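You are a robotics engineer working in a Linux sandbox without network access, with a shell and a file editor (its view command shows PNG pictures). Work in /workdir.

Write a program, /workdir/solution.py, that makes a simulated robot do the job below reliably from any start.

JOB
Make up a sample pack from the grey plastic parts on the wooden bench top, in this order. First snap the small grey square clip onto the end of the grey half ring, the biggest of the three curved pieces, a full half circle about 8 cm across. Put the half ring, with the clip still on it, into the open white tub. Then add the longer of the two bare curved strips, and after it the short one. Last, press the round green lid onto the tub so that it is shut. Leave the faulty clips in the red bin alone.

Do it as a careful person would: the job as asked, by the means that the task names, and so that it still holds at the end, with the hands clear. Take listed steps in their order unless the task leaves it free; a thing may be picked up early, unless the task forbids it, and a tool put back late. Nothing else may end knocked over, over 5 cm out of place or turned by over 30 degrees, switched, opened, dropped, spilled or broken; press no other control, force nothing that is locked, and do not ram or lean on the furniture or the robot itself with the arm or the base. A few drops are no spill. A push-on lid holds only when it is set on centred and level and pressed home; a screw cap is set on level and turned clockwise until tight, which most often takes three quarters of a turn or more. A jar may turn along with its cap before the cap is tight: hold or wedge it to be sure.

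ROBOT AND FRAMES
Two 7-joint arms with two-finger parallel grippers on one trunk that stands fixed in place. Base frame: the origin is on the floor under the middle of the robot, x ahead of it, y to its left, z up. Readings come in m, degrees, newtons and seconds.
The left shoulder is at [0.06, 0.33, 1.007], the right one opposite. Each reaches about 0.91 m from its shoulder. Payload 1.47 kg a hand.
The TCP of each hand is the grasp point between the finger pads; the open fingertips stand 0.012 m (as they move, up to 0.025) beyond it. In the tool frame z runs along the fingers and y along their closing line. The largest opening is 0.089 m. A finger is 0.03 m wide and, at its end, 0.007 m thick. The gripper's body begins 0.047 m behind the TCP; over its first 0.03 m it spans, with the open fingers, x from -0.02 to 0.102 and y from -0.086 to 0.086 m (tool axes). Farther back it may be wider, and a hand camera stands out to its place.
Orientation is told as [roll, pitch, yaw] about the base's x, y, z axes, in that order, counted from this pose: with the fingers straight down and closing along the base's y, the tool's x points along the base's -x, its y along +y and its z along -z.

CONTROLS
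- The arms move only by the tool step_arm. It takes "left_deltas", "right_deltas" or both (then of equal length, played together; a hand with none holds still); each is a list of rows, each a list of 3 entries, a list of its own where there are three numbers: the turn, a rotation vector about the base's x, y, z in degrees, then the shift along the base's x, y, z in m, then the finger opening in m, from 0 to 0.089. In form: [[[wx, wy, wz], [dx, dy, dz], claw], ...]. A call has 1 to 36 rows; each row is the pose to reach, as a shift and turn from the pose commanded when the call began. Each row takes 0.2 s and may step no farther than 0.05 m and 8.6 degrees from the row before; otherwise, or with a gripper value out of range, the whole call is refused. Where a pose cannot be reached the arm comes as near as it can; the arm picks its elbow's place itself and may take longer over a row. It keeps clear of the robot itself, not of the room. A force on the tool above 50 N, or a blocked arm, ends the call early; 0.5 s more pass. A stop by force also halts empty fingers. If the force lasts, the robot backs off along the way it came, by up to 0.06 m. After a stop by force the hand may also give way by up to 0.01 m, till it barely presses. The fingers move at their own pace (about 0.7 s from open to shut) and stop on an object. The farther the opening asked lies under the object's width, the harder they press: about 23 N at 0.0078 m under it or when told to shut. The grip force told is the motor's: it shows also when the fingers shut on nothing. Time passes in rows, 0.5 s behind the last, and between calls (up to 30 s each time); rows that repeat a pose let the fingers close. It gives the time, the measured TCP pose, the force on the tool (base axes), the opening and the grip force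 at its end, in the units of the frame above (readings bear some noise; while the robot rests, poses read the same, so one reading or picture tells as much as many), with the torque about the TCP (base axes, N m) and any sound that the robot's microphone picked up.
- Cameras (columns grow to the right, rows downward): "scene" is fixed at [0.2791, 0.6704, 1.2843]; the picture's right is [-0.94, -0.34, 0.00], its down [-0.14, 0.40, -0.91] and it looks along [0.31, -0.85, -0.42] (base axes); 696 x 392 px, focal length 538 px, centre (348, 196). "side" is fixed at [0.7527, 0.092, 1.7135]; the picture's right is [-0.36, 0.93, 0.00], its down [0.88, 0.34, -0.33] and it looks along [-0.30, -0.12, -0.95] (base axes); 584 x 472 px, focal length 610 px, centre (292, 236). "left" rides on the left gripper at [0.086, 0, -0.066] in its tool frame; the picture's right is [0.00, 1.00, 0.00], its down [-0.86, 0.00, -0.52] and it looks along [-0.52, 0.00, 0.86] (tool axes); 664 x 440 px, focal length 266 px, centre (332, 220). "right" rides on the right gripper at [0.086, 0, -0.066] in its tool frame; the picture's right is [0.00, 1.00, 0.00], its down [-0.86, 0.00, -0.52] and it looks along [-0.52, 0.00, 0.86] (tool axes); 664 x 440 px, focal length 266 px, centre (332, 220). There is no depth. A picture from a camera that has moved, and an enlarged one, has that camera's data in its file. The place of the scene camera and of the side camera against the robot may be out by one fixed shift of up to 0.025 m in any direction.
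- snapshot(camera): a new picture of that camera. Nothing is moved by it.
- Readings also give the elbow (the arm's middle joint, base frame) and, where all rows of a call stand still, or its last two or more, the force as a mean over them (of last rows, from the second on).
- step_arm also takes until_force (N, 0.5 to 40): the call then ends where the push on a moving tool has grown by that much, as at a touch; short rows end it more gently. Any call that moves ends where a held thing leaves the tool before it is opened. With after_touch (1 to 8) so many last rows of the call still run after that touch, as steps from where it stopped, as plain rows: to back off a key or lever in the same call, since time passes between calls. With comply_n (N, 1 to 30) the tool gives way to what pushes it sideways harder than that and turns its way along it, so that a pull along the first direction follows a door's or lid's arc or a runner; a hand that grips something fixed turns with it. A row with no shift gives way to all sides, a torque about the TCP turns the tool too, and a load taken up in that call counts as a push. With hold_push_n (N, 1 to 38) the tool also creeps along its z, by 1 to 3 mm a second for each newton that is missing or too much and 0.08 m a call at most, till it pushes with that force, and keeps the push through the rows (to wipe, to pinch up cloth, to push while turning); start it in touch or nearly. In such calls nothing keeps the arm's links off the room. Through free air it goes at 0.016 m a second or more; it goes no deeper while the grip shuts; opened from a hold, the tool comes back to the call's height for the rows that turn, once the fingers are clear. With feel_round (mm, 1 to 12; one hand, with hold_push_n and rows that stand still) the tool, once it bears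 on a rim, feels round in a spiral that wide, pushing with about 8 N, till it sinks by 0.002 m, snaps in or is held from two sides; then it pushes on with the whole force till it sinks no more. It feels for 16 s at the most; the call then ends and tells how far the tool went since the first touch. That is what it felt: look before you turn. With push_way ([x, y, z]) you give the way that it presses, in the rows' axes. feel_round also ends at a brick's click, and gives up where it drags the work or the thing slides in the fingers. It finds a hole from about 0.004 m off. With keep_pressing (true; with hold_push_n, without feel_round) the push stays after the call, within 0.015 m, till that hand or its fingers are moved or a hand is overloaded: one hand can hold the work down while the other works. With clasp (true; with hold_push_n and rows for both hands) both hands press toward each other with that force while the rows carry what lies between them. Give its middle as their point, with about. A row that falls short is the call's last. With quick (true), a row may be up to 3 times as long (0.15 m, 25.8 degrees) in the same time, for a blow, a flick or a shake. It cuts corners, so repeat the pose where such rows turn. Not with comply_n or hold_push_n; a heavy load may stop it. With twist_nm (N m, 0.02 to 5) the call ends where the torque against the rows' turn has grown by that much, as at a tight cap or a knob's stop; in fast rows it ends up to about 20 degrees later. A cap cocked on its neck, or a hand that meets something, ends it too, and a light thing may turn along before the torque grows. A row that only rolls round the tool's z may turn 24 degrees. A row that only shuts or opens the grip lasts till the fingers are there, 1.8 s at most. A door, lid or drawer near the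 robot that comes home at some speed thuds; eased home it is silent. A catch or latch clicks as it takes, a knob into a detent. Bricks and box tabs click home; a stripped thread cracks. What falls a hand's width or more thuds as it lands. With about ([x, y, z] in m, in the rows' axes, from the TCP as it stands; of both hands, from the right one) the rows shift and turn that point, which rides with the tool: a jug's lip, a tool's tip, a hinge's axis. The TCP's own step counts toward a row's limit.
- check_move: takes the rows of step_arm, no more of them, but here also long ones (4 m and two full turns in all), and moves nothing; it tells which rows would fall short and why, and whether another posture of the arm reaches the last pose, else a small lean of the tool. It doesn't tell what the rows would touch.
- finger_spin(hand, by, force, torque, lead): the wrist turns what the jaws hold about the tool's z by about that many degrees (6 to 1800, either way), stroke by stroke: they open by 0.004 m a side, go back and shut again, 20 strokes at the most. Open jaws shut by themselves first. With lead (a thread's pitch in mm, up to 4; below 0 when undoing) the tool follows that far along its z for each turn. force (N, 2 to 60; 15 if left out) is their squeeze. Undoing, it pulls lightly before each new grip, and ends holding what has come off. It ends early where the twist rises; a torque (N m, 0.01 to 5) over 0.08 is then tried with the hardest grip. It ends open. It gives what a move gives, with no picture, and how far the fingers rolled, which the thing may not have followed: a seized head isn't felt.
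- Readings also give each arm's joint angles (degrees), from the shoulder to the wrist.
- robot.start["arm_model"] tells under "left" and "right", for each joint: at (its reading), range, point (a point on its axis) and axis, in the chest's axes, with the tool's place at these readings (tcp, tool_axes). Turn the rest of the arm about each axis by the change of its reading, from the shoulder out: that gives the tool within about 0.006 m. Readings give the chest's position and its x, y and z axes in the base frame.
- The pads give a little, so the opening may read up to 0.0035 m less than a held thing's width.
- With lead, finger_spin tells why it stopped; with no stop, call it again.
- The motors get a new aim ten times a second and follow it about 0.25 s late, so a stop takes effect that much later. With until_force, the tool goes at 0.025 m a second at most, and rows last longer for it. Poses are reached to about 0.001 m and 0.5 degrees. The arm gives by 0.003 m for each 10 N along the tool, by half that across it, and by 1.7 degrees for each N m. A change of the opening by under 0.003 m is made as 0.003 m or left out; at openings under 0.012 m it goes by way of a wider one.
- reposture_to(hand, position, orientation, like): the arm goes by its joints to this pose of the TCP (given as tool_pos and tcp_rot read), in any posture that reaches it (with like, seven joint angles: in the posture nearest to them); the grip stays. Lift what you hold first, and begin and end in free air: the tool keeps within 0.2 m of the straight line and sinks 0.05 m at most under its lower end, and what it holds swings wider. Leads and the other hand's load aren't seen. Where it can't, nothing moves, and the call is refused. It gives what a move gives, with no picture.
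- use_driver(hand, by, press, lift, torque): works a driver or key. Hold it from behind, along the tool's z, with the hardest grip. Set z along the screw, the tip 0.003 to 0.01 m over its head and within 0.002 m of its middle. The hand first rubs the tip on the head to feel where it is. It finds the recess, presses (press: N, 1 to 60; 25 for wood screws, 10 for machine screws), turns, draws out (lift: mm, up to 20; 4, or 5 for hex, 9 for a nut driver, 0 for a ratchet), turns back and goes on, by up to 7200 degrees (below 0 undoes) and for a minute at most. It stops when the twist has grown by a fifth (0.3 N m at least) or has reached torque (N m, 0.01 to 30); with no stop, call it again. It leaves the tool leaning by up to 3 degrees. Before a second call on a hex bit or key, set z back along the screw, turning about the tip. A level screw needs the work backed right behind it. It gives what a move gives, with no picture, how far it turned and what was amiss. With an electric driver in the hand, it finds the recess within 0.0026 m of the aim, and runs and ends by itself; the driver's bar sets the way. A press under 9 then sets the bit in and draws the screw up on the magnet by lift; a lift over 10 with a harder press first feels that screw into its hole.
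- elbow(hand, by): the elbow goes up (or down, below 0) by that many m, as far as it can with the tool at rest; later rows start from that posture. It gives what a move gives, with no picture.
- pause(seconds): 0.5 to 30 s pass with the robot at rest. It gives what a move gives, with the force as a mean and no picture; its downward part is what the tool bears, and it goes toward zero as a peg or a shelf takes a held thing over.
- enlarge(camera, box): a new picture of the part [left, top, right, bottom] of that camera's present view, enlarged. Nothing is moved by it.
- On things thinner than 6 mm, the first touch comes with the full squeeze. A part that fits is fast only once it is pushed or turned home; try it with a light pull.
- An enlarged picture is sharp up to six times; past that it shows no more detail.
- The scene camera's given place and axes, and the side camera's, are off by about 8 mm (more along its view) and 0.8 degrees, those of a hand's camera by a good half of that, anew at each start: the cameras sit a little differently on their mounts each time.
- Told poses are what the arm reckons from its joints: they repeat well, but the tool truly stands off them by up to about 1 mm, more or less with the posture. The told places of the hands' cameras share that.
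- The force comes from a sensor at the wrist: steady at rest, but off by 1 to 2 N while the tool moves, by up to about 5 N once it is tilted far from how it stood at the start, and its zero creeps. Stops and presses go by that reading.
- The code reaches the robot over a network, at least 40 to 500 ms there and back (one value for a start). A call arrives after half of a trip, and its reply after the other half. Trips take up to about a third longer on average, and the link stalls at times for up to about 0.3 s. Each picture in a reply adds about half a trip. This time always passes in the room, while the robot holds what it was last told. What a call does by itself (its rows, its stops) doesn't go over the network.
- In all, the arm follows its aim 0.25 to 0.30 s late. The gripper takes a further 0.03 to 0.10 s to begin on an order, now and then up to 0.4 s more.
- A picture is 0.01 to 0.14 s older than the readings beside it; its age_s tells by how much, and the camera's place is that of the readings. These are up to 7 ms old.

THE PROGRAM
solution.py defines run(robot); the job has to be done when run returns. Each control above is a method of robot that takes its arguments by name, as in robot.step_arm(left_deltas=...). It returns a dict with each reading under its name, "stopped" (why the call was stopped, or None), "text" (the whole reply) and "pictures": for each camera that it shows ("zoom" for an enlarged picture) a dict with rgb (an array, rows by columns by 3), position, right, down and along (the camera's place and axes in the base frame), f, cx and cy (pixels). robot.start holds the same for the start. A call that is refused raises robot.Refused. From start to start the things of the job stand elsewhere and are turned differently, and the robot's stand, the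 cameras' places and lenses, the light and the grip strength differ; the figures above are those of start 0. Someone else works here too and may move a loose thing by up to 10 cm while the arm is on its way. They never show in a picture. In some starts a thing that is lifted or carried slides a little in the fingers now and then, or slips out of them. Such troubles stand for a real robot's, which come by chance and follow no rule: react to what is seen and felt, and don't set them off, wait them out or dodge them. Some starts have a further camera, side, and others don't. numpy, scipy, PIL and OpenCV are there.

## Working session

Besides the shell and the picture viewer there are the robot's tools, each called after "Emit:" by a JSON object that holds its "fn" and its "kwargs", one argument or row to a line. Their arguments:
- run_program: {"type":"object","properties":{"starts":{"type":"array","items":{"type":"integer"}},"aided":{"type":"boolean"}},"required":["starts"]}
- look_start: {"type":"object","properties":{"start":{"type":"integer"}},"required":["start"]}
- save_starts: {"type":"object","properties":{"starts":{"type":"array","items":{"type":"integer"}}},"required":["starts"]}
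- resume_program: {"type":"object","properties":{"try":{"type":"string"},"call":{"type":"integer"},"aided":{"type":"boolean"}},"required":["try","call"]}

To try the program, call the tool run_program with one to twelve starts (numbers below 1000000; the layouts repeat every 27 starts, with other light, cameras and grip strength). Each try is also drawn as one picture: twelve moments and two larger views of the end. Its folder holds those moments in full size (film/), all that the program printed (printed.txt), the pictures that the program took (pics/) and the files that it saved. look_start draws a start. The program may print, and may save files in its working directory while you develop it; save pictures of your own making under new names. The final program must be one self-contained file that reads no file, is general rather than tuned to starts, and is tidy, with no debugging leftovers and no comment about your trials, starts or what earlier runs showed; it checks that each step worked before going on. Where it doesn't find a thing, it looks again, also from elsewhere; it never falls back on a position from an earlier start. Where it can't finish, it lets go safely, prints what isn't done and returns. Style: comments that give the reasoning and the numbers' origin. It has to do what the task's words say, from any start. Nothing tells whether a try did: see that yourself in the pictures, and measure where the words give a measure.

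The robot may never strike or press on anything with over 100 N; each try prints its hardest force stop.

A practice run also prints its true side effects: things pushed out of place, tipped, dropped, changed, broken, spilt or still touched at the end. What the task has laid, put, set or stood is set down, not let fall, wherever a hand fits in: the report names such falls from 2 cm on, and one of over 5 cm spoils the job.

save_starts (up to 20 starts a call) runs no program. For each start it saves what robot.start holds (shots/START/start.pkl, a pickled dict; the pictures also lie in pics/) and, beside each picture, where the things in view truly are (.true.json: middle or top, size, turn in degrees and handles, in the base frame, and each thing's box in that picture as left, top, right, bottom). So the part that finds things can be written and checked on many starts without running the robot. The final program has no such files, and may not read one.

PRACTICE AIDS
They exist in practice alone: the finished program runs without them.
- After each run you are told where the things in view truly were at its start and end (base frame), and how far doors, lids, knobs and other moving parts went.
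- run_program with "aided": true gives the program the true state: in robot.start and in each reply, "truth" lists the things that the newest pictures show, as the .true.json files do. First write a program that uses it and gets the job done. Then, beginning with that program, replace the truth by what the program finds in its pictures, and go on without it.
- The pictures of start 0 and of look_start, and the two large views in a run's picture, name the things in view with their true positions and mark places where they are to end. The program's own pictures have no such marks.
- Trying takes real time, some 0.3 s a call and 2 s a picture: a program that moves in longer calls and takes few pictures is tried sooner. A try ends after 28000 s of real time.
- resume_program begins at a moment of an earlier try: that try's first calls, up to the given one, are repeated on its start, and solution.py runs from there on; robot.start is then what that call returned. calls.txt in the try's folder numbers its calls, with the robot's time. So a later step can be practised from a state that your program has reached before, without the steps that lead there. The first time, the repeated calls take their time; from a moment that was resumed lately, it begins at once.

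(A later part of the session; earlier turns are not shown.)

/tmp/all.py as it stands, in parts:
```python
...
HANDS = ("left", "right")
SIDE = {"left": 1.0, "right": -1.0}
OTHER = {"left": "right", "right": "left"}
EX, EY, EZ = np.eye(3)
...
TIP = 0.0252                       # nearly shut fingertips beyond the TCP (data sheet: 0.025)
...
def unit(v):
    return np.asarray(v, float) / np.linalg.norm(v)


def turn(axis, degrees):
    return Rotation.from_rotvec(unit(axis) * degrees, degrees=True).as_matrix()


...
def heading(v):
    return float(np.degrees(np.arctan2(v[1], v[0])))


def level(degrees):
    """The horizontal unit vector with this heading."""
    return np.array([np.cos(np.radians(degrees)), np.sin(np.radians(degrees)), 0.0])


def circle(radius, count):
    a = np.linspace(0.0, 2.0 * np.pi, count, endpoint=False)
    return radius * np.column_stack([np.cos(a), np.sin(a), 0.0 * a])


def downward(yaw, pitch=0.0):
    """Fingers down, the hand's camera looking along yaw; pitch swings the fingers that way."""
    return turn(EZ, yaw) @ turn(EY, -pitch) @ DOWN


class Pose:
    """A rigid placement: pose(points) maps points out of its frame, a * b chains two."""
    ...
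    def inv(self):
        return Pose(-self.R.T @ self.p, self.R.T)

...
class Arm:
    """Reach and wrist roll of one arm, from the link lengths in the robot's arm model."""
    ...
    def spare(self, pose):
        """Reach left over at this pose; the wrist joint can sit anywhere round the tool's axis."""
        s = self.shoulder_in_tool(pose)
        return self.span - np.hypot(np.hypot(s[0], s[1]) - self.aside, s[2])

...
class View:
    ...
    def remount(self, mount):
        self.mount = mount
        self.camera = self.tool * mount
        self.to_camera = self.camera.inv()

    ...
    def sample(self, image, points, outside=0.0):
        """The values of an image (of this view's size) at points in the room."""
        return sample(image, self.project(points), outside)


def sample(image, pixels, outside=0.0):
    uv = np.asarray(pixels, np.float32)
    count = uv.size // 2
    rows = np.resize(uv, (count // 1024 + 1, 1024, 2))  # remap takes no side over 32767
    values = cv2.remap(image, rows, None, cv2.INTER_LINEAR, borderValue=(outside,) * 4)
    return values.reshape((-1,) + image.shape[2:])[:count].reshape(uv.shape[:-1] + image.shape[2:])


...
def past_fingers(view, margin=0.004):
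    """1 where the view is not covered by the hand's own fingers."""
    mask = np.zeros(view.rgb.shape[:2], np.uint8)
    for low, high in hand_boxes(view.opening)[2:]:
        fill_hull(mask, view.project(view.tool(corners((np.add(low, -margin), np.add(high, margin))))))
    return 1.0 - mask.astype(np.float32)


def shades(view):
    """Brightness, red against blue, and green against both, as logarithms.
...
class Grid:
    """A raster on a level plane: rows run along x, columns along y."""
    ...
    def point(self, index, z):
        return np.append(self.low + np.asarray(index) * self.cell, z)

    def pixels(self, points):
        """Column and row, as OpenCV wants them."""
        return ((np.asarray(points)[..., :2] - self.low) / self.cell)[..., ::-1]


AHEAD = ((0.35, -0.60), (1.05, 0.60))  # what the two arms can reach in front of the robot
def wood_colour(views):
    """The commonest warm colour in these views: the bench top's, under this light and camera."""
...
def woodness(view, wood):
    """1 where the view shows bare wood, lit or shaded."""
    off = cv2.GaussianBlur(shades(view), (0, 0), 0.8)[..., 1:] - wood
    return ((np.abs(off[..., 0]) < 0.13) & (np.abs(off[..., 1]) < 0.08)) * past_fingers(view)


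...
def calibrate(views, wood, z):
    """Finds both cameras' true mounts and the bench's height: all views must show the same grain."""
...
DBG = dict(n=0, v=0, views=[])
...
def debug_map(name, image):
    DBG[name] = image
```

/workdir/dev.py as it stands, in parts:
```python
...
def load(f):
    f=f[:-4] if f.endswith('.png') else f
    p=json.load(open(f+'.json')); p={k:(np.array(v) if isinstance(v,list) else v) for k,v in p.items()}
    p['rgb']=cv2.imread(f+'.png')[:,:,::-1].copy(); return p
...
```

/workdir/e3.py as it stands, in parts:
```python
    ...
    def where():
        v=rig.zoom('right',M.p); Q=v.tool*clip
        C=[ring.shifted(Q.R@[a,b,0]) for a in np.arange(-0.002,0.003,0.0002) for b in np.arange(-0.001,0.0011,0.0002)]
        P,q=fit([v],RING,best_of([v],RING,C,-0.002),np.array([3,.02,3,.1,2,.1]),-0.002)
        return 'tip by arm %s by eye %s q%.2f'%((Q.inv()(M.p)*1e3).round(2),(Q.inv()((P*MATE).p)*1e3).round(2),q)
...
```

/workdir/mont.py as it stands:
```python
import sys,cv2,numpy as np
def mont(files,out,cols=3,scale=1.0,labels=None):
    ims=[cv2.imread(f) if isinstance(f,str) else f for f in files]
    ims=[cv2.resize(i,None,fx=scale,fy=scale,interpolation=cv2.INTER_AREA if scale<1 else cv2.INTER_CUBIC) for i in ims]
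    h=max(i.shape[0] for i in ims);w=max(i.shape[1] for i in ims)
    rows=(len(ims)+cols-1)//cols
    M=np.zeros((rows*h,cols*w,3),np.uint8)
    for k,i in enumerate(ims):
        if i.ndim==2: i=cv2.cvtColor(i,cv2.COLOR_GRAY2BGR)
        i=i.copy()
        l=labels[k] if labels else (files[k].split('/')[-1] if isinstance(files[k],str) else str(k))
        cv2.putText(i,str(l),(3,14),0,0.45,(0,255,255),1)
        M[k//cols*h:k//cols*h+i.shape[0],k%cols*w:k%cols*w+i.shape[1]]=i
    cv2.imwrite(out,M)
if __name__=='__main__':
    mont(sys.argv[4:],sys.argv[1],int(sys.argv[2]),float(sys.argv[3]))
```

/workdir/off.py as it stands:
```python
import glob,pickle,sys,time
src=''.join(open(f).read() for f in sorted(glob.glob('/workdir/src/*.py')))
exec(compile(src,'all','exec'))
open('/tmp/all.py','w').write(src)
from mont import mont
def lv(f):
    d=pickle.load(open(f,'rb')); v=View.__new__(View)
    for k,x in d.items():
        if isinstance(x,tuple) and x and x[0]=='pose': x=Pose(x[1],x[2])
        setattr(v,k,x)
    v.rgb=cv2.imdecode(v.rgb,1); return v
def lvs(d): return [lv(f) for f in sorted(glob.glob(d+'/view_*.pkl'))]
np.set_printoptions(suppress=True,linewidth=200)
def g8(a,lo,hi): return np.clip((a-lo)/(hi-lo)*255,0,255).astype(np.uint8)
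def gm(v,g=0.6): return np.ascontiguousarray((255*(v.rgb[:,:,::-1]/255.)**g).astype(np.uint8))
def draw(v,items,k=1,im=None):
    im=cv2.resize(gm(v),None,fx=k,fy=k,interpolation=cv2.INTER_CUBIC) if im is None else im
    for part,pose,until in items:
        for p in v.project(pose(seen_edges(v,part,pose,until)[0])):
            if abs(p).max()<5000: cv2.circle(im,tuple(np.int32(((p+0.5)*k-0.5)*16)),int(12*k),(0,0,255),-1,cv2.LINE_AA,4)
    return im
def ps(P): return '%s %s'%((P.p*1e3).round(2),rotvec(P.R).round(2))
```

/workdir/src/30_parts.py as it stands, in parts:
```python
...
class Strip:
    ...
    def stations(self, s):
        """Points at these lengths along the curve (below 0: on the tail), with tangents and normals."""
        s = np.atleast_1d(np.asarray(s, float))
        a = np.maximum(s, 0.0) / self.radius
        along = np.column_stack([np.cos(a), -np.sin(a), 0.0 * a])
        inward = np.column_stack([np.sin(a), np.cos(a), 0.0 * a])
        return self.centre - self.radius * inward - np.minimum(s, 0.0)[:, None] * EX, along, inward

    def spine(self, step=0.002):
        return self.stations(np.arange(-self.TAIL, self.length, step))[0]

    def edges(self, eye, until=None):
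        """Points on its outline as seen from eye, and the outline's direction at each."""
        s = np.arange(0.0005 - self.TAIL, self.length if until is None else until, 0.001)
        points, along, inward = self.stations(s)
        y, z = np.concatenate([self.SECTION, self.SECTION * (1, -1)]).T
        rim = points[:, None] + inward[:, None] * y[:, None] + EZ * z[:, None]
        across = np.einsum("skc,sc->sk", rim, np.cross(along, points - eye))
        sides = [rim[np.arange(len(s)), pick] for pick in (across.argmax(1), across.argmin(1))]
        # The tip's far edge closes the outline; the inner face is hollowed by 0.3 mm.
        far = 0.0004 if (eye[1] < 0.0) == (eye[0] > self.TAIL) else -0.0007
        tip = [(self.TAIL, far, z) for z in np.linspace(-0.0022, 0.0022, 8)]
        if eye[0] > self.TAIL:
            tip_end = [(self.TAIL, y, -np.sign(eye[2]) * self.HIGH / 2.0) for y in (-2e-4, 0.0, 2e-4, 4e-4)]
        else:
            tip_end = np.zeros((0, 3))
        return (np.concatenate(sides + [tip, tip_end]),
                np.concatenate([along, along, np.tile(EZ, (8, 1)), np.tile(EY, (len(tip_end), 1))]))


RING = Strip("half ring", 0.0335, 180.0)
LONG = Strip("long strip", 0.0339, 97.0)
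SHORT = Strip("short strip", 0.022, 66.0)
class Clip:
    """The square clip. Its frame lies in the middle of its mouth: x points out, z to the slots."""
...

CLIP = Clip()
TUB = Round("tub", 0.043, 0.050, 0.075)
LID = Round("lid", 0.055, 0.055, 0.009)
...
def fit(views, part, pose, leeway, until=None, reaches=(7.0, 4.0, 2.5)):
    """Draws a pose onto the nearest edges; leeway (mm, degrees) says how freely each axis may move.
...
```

View /workdir/v/a.png

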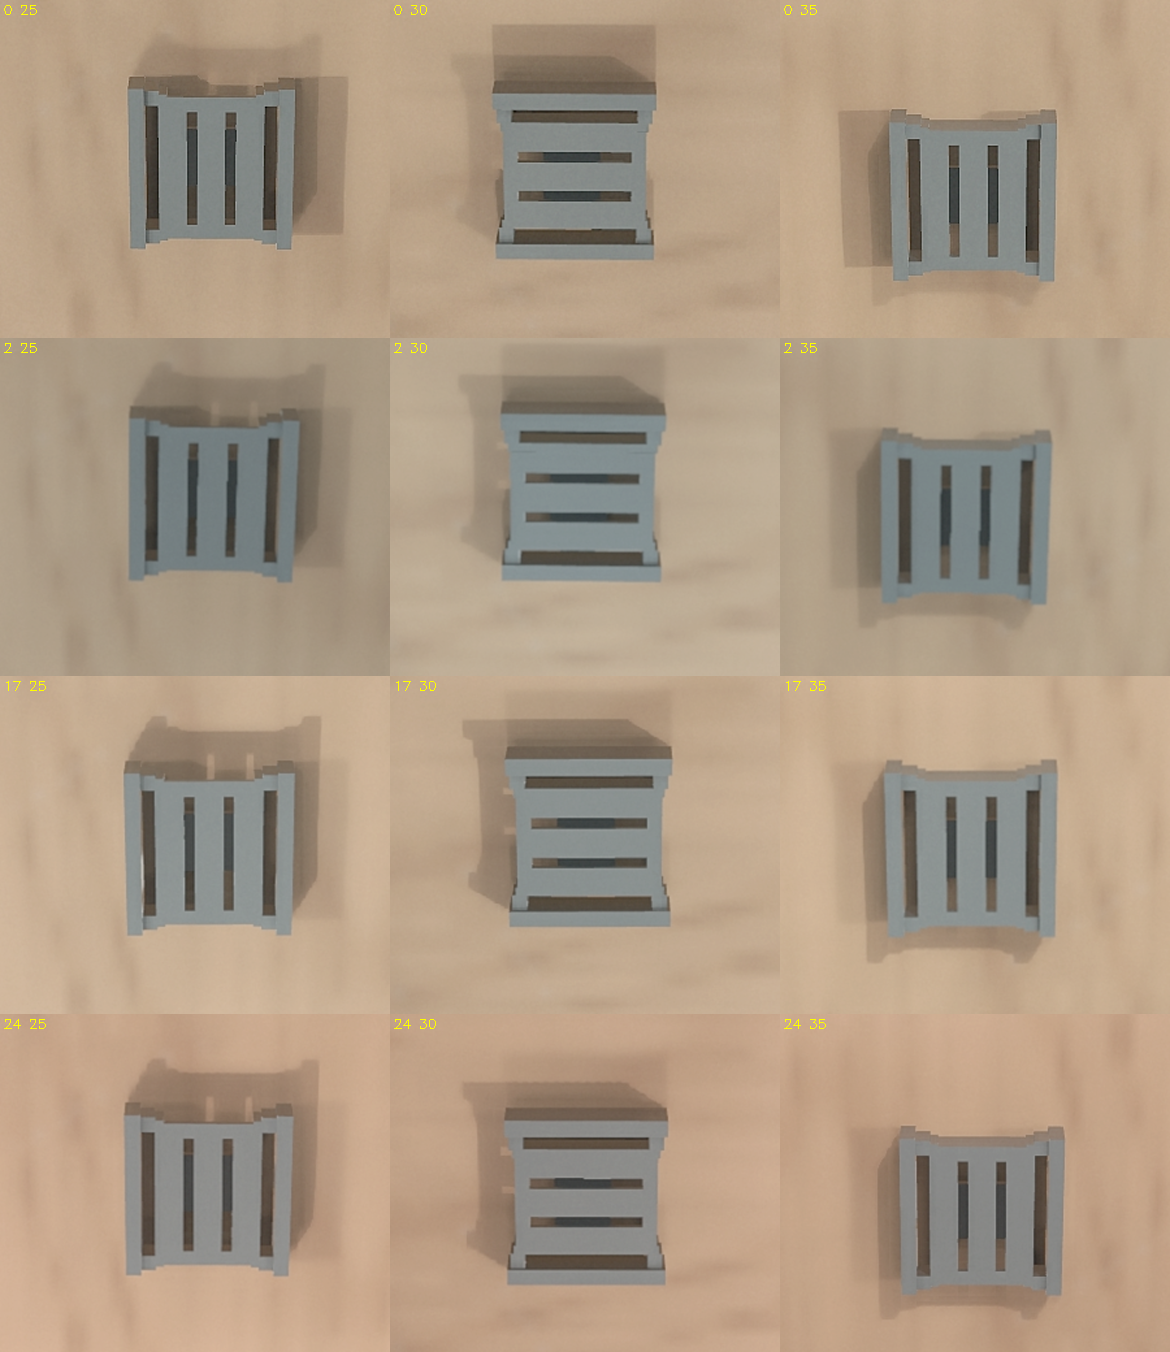

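```bash
cd /workdir && cat > src/40_find.py <<'E'


# ---------------------------------------------------------------- finding things in wide views

def grown(mask, cells):
    return cv2.distanceTransform(np.uint8(~mask), cv2.DIST_L2, 5) <= cells


def shrunk(mask, cells):
    return ~grown(~mask, cells)


def grey_map(views, wood, grid, z):
    """How grey small things on bare wood look at height z, over all views that see past big things.

    Things amid something big, like the clips in the red bin, do not show in it.
    """
    points, mm = grid.points(z), 0.001 / grid.cell
    total, count = np.zeros(grid.shape, np.float32), np.zeros(grid.shape, np.float32)
    for view in views:
        bare = view.sample(woodness(view, wood[view.hand]), points) > 0.5
        big = grown(~grown(shrunk(bare, 3.0 * mm), 15.0 * mm), 16.0 * mm)
        warm = view.sample(shades(view), points)[..., 1]
        around = cv2.blur(warm * bare, (41, 41)) / (cv2.blur(np.float32(bare), (41, 41)) + 1e-3)
        # A near view shows a 1.4 mm edge much better than a far one.
        weight = ~big * np.float32(np.linalg.norm(points - view.camera.p, axis=-1) ** -4)
        total += weight * np.clip((around - warm) / 0.3, 0.0, 1.0)
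        count += weight
    return total / (count + 20.0)


def stencil(part):
    """Points that must look grey and points that must not, about the part's own middle."""
    if part is CLIP:
        return np.concatenate([circle(0.005, 8), np.zeros((1, 3))]), circle(0.014, 12), -EX * CLIP.LONG / 2.0
    points, along, inward = part.stations(np.linspace(0.001 - part.TAIL, part.length - 0.001, 24))
    ends = part.stations([-part.TAIL - 0.006, part.length + 0.006])[0]
    off = np.concatenate([points[::3] + 0.007 * inward[::3], points[::3] - 0.007 * inward[::3], ends, ends])
    return points - points[12], off - points[12], points[12]


def find_part(part, grey, grid, z):
    """The best place for a part in a grey map, and how well it fits there (about 1 at best)."""
    on, off, middle = stencil(part)
    grey = np.minimum(cv2.GaussianBlur(grey, (0, 0), 0.8) / (0.8 if part is CLIP else 0.45), 1.0)
    spots = np.argwhere(grey > 0.5)
    spots = spots[::len(spots) // 3000 + 1]
    if not len(spots):
        return None, 0.0
    turns = [np.eye(3)] if part is CLIP else [turn(EZ, yaw) @ turn(EX, roll)
                                              for yaw in range(0, 360, 3) for roll in (0, 180)]
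    scores = []
    for R in turns:
        a, b = [sample(grey, (spots[:, None] + (q @ R.T)[:, :2] / grid.cell)[..., ::-1]) for q in (on, off)]
        scores.append(a.mean(1) - b.mean(1))
    k, i = np.unravel_index(np.argmax(scores), np.shape(scores))
    return Pose(grid.point(spots[i], z + part.HIGH / 2.0), turns[k]) * Pose(-middle), float(scores[k][i])


def coloured(thing, view, wood):
    """1 where a view has the colour of the tub or of the lid, reckoned from the wood's."""
    warm, green = np.moveaxis(shades(view)[..., 1:] - wood, -1, 0)
    if thing is TUB:
        return np.float32((np.abs(warm + 0.40) < 0.22) & (np.abs(green) < 0.12))
    return np.float32((green > 0.12) & (warm < -0.4) & (warm > -0.9 - green))


def find_round(thing, views, wood, grid, z):
    """The tub or the lid: in every view, its colour fills its outline and ends there."""
    masks = [np.dstack([coloured(thing, v, wood[v.hand]), np.ones(v.rgb.shape[:2], np.float32)])
             * past_fingers(v)[..., None] for v in views]
    spots = grid.points(z).reshape(-1, 3)
    middle = sum(v.sample(m, spots + EZ * thing.HIGH * 0.8) for v, m in zip(views, masks))
    spots = spots[middle[:, 0] > 0.7 * middle[:, 1] + 0.1]
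    if not len(spots):
        return None, 0.0
    inside, outside = np.zeros((2, len(spots), 2))
    for view, mask in zip(views, masks):
        points, out = thing.outline(view.camera.p - spots, 24)
        weight = np.linalg.norm(spots - view.camera.p, axis=1)[:, None] ** -2
        inside += weight * view.sample(mask, spots[:, None] + points - 0.005 * out).mean(1)
        outside += weight * view.sample(mask, spots[:, None] + points + 0.008 * out).mean(1)
    # The added 1 is the weight of a tenth of an outline seen from 0.3 m: a glimpse proves nothing.
    scores = inside[:, 0] / (inside[:, 1] + 1.0) - outside[:, 0] / (outside[:, 1] + 1e-6)
    debug_map(thing.name, (spots, scores))  #DEV
    return Pose(spots[scores.argmax()]), float(scores.max())
E
python - <<'E'
s=open('/workdir/src/30_parts.py').read()
a=s.index("    def edges(self, eye, until=None):\n        \"\"\"The outline: the top's")
b=s.index("CLIP = Clip()")
s=s[:a]+'''    def outline(self, eyes, count):
        """The top's edge where the side faces away from the eye, else the foot's; and the ways out."""
        out = circle(1.0, count)
        facing = eyes @ out.T - self.foot > eyes[..., 2:] * (self.top - self.foot) / self.HIGH
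        return np.where(facing[..., None], out * self.foot, out * self.top + EZ * self.HIGH), out

    def edges(self, eye, until=None):
        points, out = self.outline(eye, 72)
        return points, np.cross(EZ, out)


'''+s[b:]
open('/workdir/src/30_parts.py','w').write(s)
E
cat > t4.py <<'E'
from off import *
import json
ims=[]
for d in sys.argv[1:]:
    V=[v for v in lvs(d) if v.f<500][:10]
    wood={h:wood_colour([v for v in V if v.hand==h]) for h in HANDS}
    m,z=calibrate(V[-8:],wood,0.82)
    for v in V: v.remount(m[v.hand])
    t=time.time(); grid=Grid(*AHEAD,0.001); G=grey_map(V,wood,grid,z+0.006); print(d,wood)
    ims.append(g8(G[50:550,100:1100],0,1))
    for part in (RING,LONG,SHORT,CLIP):
        P,s=find_part(part,G,grid,z); 
        pts=part.spine(0.001) if part is not CLIP else circle(0.005,8)-EX*0.007
        for p in grid.pixels(P(pts)): cv2.circle(G,tuple(np.int32(p)),4 if part is not CLIP else 7,0,-1)
        print('  ',part.name,ps(P),round(s,2),'next',round(find_part(part,G,grid,z)[1],2))
    g=Grid(*AHEAD,0.003); M=np.zeros(g.shape+(3,))
    for k,th in enumerate((TUB,LID)):
        t=time.time(); P,s=find_round(th,V,wood,g,z); Q,q=fit(V,th,P,np.array([3,3,.3,.01,.01,.01]),reaches=(4,2.5))
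        sp,sc=DBG[th.name]; far=np.linalg.norm(sp-P.p,axis=1)>0.06
        print('  ',th.name,P.p.round(4),round(s,2),Q.p.round(4),round(q,2),round(time.time()-t,1),'next',sc[far].max(initial=0).round(2),len(sp))
        ij=np.round(g.pixels(sp)).astype(int); M[ij[:,1],ij[:,0],k+1]=np.clip(sc,0.1,1)
    ims.append(cv2.resize(g8(M,0,1)[17:183,33:367],(1000,500)))
mont(ims,'v/a.png',4,0.45)
E
python t4.py runs/016_start* | grep -v calib | grep -v '^ *-\?[0-9]'
```

```text
runs/016_start0 {'left': array([0.49, 0.03]), 'right': array([0.41, 0.03])}
   half ring [629.01 132.2  823.01] [  0.   0. -87.] 0.96 next 0.58
   long strip [641.86 234.51 823.01] [  0.   0. 165.] 0.92 next 0.53
   short strip [552.2   26.26 823.01] [  0.   0. 171.] 0.96 next 0.59
   clip [635.05 -49.   821.51] [0. 0. 0.] 0.99 next 0.15
   tub [0.647  0.039  0.8193] 0.89 [0.6481 0.0396 0.8194] 0.67 1.3 next 0.26 24780
   lid [ 0.539  -0.222   0.8193] 0.98 [ 0.5394 -0.2207  0.8178] 0.56 0.3 next 0.3 1916
runs/016_start17 {'left': array([0.37, 0.01]), 'right': array([0.39, 0.03])}
   half ring [692.74  97.7  823.84] [150.96 -98.04  -0.  ] 0.97 next 0.57
   long strip [641.86 185.51 823.84] [  0.   0. 165.] 0.94 next 0.55
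   short strip [563.6  -28.47 823.84] [164.44 -73.21  -0.  ] 0.98 next 0.45
   clip [636.05 -97.   822.34] [0. 0. 0.] 1.0 next 0.13
   tub [ 0.737  -0.438   0.8201] 0.55 [ 0.739  -0.4303  0.8203] 0.24 1.5 next 0.37 25265
   lid [ 0.539  -0.27    0.8201] 0.95 [ 0.5394 -0.2701  0.8184] 0.43 0.4 next 0.38 2305
runs/016_start2 {'left': array([0.35, 0.03]), 'right': array([0.33, 0.03])}
   half ring [679.01 131.2  825.15] [  0.   0. -87.] 0.97 next 0.56
   long strip [691.86 234.51 825.15] [  0.   0. 165.] 0.91 next 0.55
   short strip [603.2   26.26 825.15] [  0.   0. 171.] 0.97 next 0.52
   clip [686.05 -48.   823.65] [0. 0. 0.] 0.99 next 0.37
   tub [ 0.923  -0.207   0.8215] 0.51 [ 0.9219 -0.2041  0.8216] 0.26 1.4 next 0.22 23210
   lid [ 0.59   -0.219   0.8215] 0.97 [ 0.591  -0.2209  0.8202] 0.38 0.4 next 0.31 2114
runs/016_start24 {'left': array([0.39, 0.01]), 'right': array([ 0.45, -0.01])}
   half ring [693.74 196.7  821.22] [150.96 -98.04  -0.  ] 0.97 next 0.57
   long strip [641.86 284.51 821.22] [  0.   0. 165.] 0.92 next 0.54
   short strip [555.2   77.26 821.22] [  0.   0. 171.] 0.97 next 0.52
   clip [638.05   2.   819.72] [0. 0. 0.] 0.98 next 0.29
   tub [ 0.875  -0.261   0.8175] 0.55 [ 0.8752 -0.2592  0.8174] 0.53 1.3 next 0.41 23282
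   lid [ 0.542  -0.168   0.8175] 0.97 [ 0.5414 -0.1686  0.8168] 0.37 0.4 next 0.52 2617
runs/016_start6 {'left': array([0.35, 0.01]), 'right': array([0.37, 0.01])}
   half ring [691.74 146.7  824.2 ] [150.96 -98.04  -0.  ] 0.96 next 0.57
   long strip [640.86 235.51 824.2 ] [  0.   0. 165.] 0.93 next 0.55
   short strip [552.09  27.9  824.2 ] [  0.   0. 174.] 0.97 next 0.61
   clip [635.05 -47.   822.7 ] [0. 0. 0.] 0.99 next 0.3
   tub [ 0.527  -0.099   0.8205] 0.86 [ 0.5282 -0.0974  0.8208] 0.64 1.5 next 0.22 25118
   lid [ 0.539  -0.219   0.8205] 0.91 [ 0.5406 -0.2206  0.8187] 0.53 0.3 next 0.32 2348
runs/016_start9 {'left': array([0.41, 0.03]), 'right': array([0.41, 0.03])}
   half ring [744.74 196.7  819.33] [150.96 -98.04  -0.  ] 0.92 next 0.54
   long strip [692.86 286.51 819.33] [  0.   0. 165.] 0.87 next 0.55
   short strip [605.2   78.26 819.33] [  0.   0. 171.] 0.98 next 0.58
   clip [686.05   2.   817.83] [0. 0. 0.] 0.98 next 0.41
   tub [ 0.818  -0.162   0.8156] 0.95 [ 0.8169 -0.1592  0.8158] 0.53 1.2 next 0.38 21097
   lid [ 0.59   -0.171   0.8156] 0.98 [ 0.5918 -0.1704  0.8136] 0.42 0.3 next 0.34 2114
```

View /workdir/v/a.png

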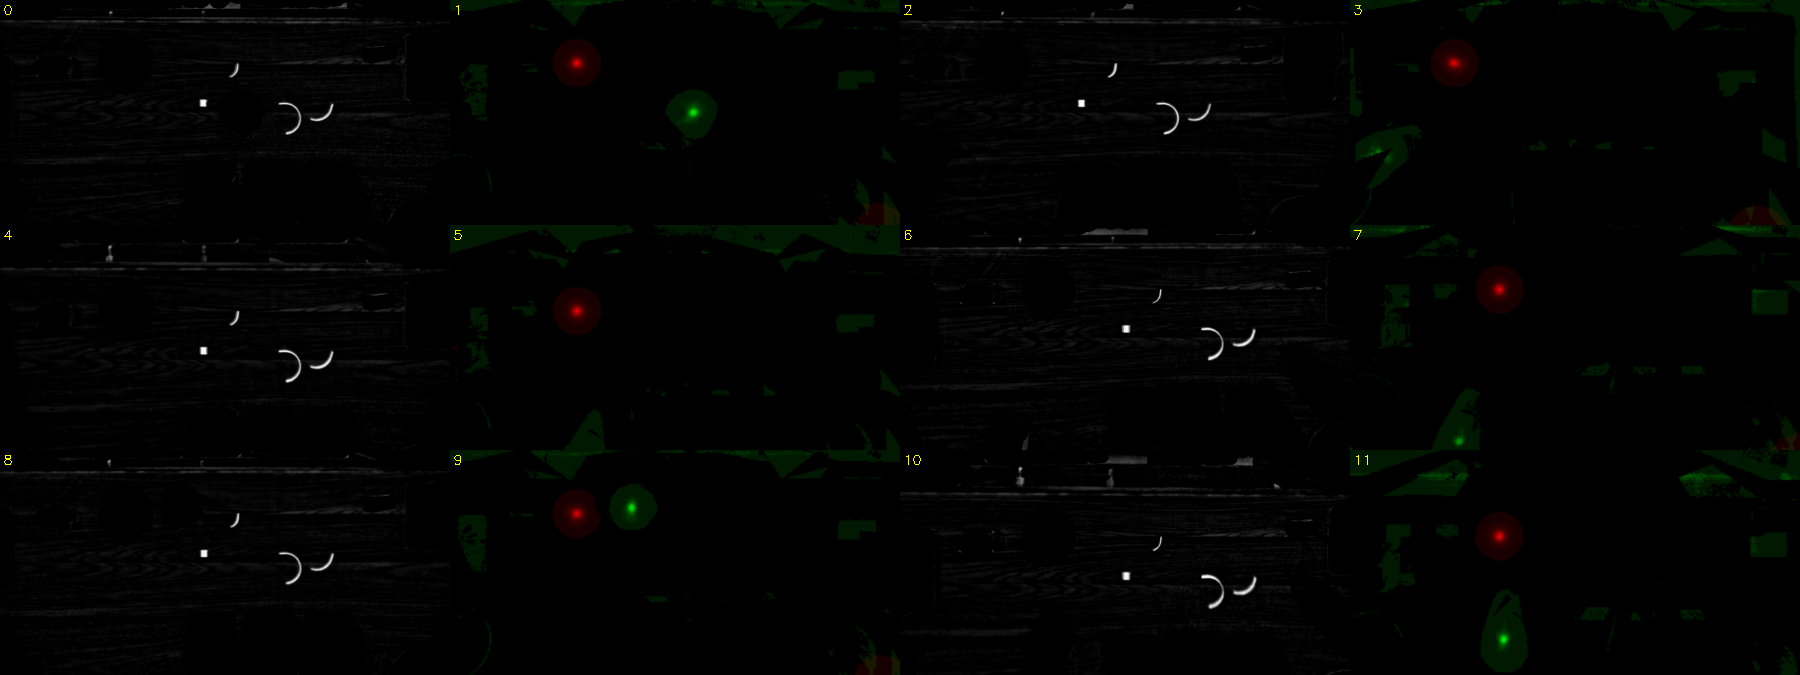

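```bash
cd /workdir && python - <<'E'
from off import *
st=pickle.load(open('shots/1/start.pkl','rb'))
arm={h:Arm(st,h) for h in HANDS}
a=arm['left']; print(a.span,a.behind,a.aside)
F=turn(EX,180)
for mirror in (0,1):
  ring0=Pose([0.63,0.13,0.8237],turn(EZ,-87)@(F if mirror else np.eye(3)))
  p,al,inw=[x[0] for x in RING.stations(0.0335*np.radians(38))]
  g=ring0(p+0.0021*inw); g[2]=0.82+TIP
  Hr=Pose(g,downward(heading(-ring0.R@al))).inv()*ring0
  Hc=Pose([0.018,0,0.023],F)
  MATE=Pose([RING.TAIL,0,0],np.column_stack([-EX,-EZ,-EY]))
  for rh in HANDS:
    out=[]
    for sw in (-45,-30,-15,0,15,30,45):
        u=level(90*SIDE[rh]+sw); y=-unit(EZ-u); z=unit(EZ+u)*-np.sign(Hr.R[2,2])
        J=Pose([0.62,0,0.905],np.column_stack([np.cross(y,z),y,z]))
        A=J*Hr.inv(); B=J*MATE*Hc.inv()
        out.append('%d:%4.0f %4.0f'%(sw,arm[rh].roll(A),arm[OTHER[rh]].roll(B)))
    print(mirror,rh,' | '.join(out))
for z in (0.845,0.87,0.94,0.96): print(z,[round(arm['right'].spare(Pose([0.06+d,-0.33,z],downward(-90))),3) for d in (0.68,0.70,0.72)])
E
grep -h "step_" runs/015_start1/printed.txt | head -3 | cut -c1-250; grep -h "repos" runs/012_start1/printed.txt | cut -c1-250
```

```text
0.6488018835000444 0.24681519999999998 0.07595816444083434
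0 left -45: -56 -117 | -30: -45 -137 | -15: -34 -152 | 0: -22 -165 | 15:  -8 -176 | 30:   9  174 | 45:  31  164
0 right -45: -79  -17 | -30: -99   -6 | -15:-115    5 | 0:-127   17 | 15:-138   31 | 30:-149   49 | 45:-159   70
1 left -45:-159   70 | -30:-149   49 | -15:-138   31 | 0:-127   17 | 15:-115    5 | 30: -99   -6 | 45: -79  -17
1 right -45:  31  164 | -30:   9  174 | -15:  -8 -176 | 0: -22 -165 | 15: -34 -152 | 30: -45 -137 | 45: -56 -117
0.845 [np.float64(0.039), np.float64(0.019), np.float64(-0.001)]
0.87 [np.float64(0.035), np.float64(0.015), np.float64(-0.004)]
0.94 [np.float64(0.019), np.float64(-0.001), np.float64(-0.02)]
0.96 [np.float64(0.013), np.float64(-0.006), np.float64(-0.025)]
   #4 t74 step_  r [0.6376, 0.0137, 0.9158] [44.3, 0.0, -0.3] F[0.2, -0.4, 0.4] op0.0144/28 q[-25, 52, 62, 92, -5, 39, -159]  
   #7 t77 step_  r [0.5833, 0.0139, 0.9161] [43.8, 0.0, -0.4] F[0.0, -0.2, 0.3] op0.0144/27 q[-32, 47, 67, 107, -3, 32, -157]  
   #10 t80 step_  r [0.5799, 0.0132, 0.9181] [43.9, 0.1, -0.3] F[0.2, 0.7, 0.3] op0.0144/28 q[-33, 46, 68, 108, -3, 32, -157]  
   #19 t25 repos  l [0.6376, 0.1815, 0.9268] [0.0, -0.1, 54.8] F[-0.1, -0.3, 0.3] op0.0888/0 q[13, 26, 1, 88, -1, 65, -110]  
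   #20 t28 repos  r [0.6297, -0.1383, 0.926] [0.0, -0.1, -89.8] F[0.0, 0.0, 0.0] op0.0888/0 q[17, 27, 1, 86, 0, 65, -71]  
   #53 t66 repos  l [0.5281, 0.1116, 0.9392] [38.3, 25.9, 151.0] F[-0.3, 0.1, 0.1] op0.0056/27 q[-32, 9, 44, 122, 49, 53, -59]  
   #54 t69 repos  r [0.6165, -0.046, 0.9461] [44.9, 0.4, 0.0] F[0.2, 0.1, 0.5] op0.0144/28 q[-35, 41, 63, 101, 9, 43, -169]  
```

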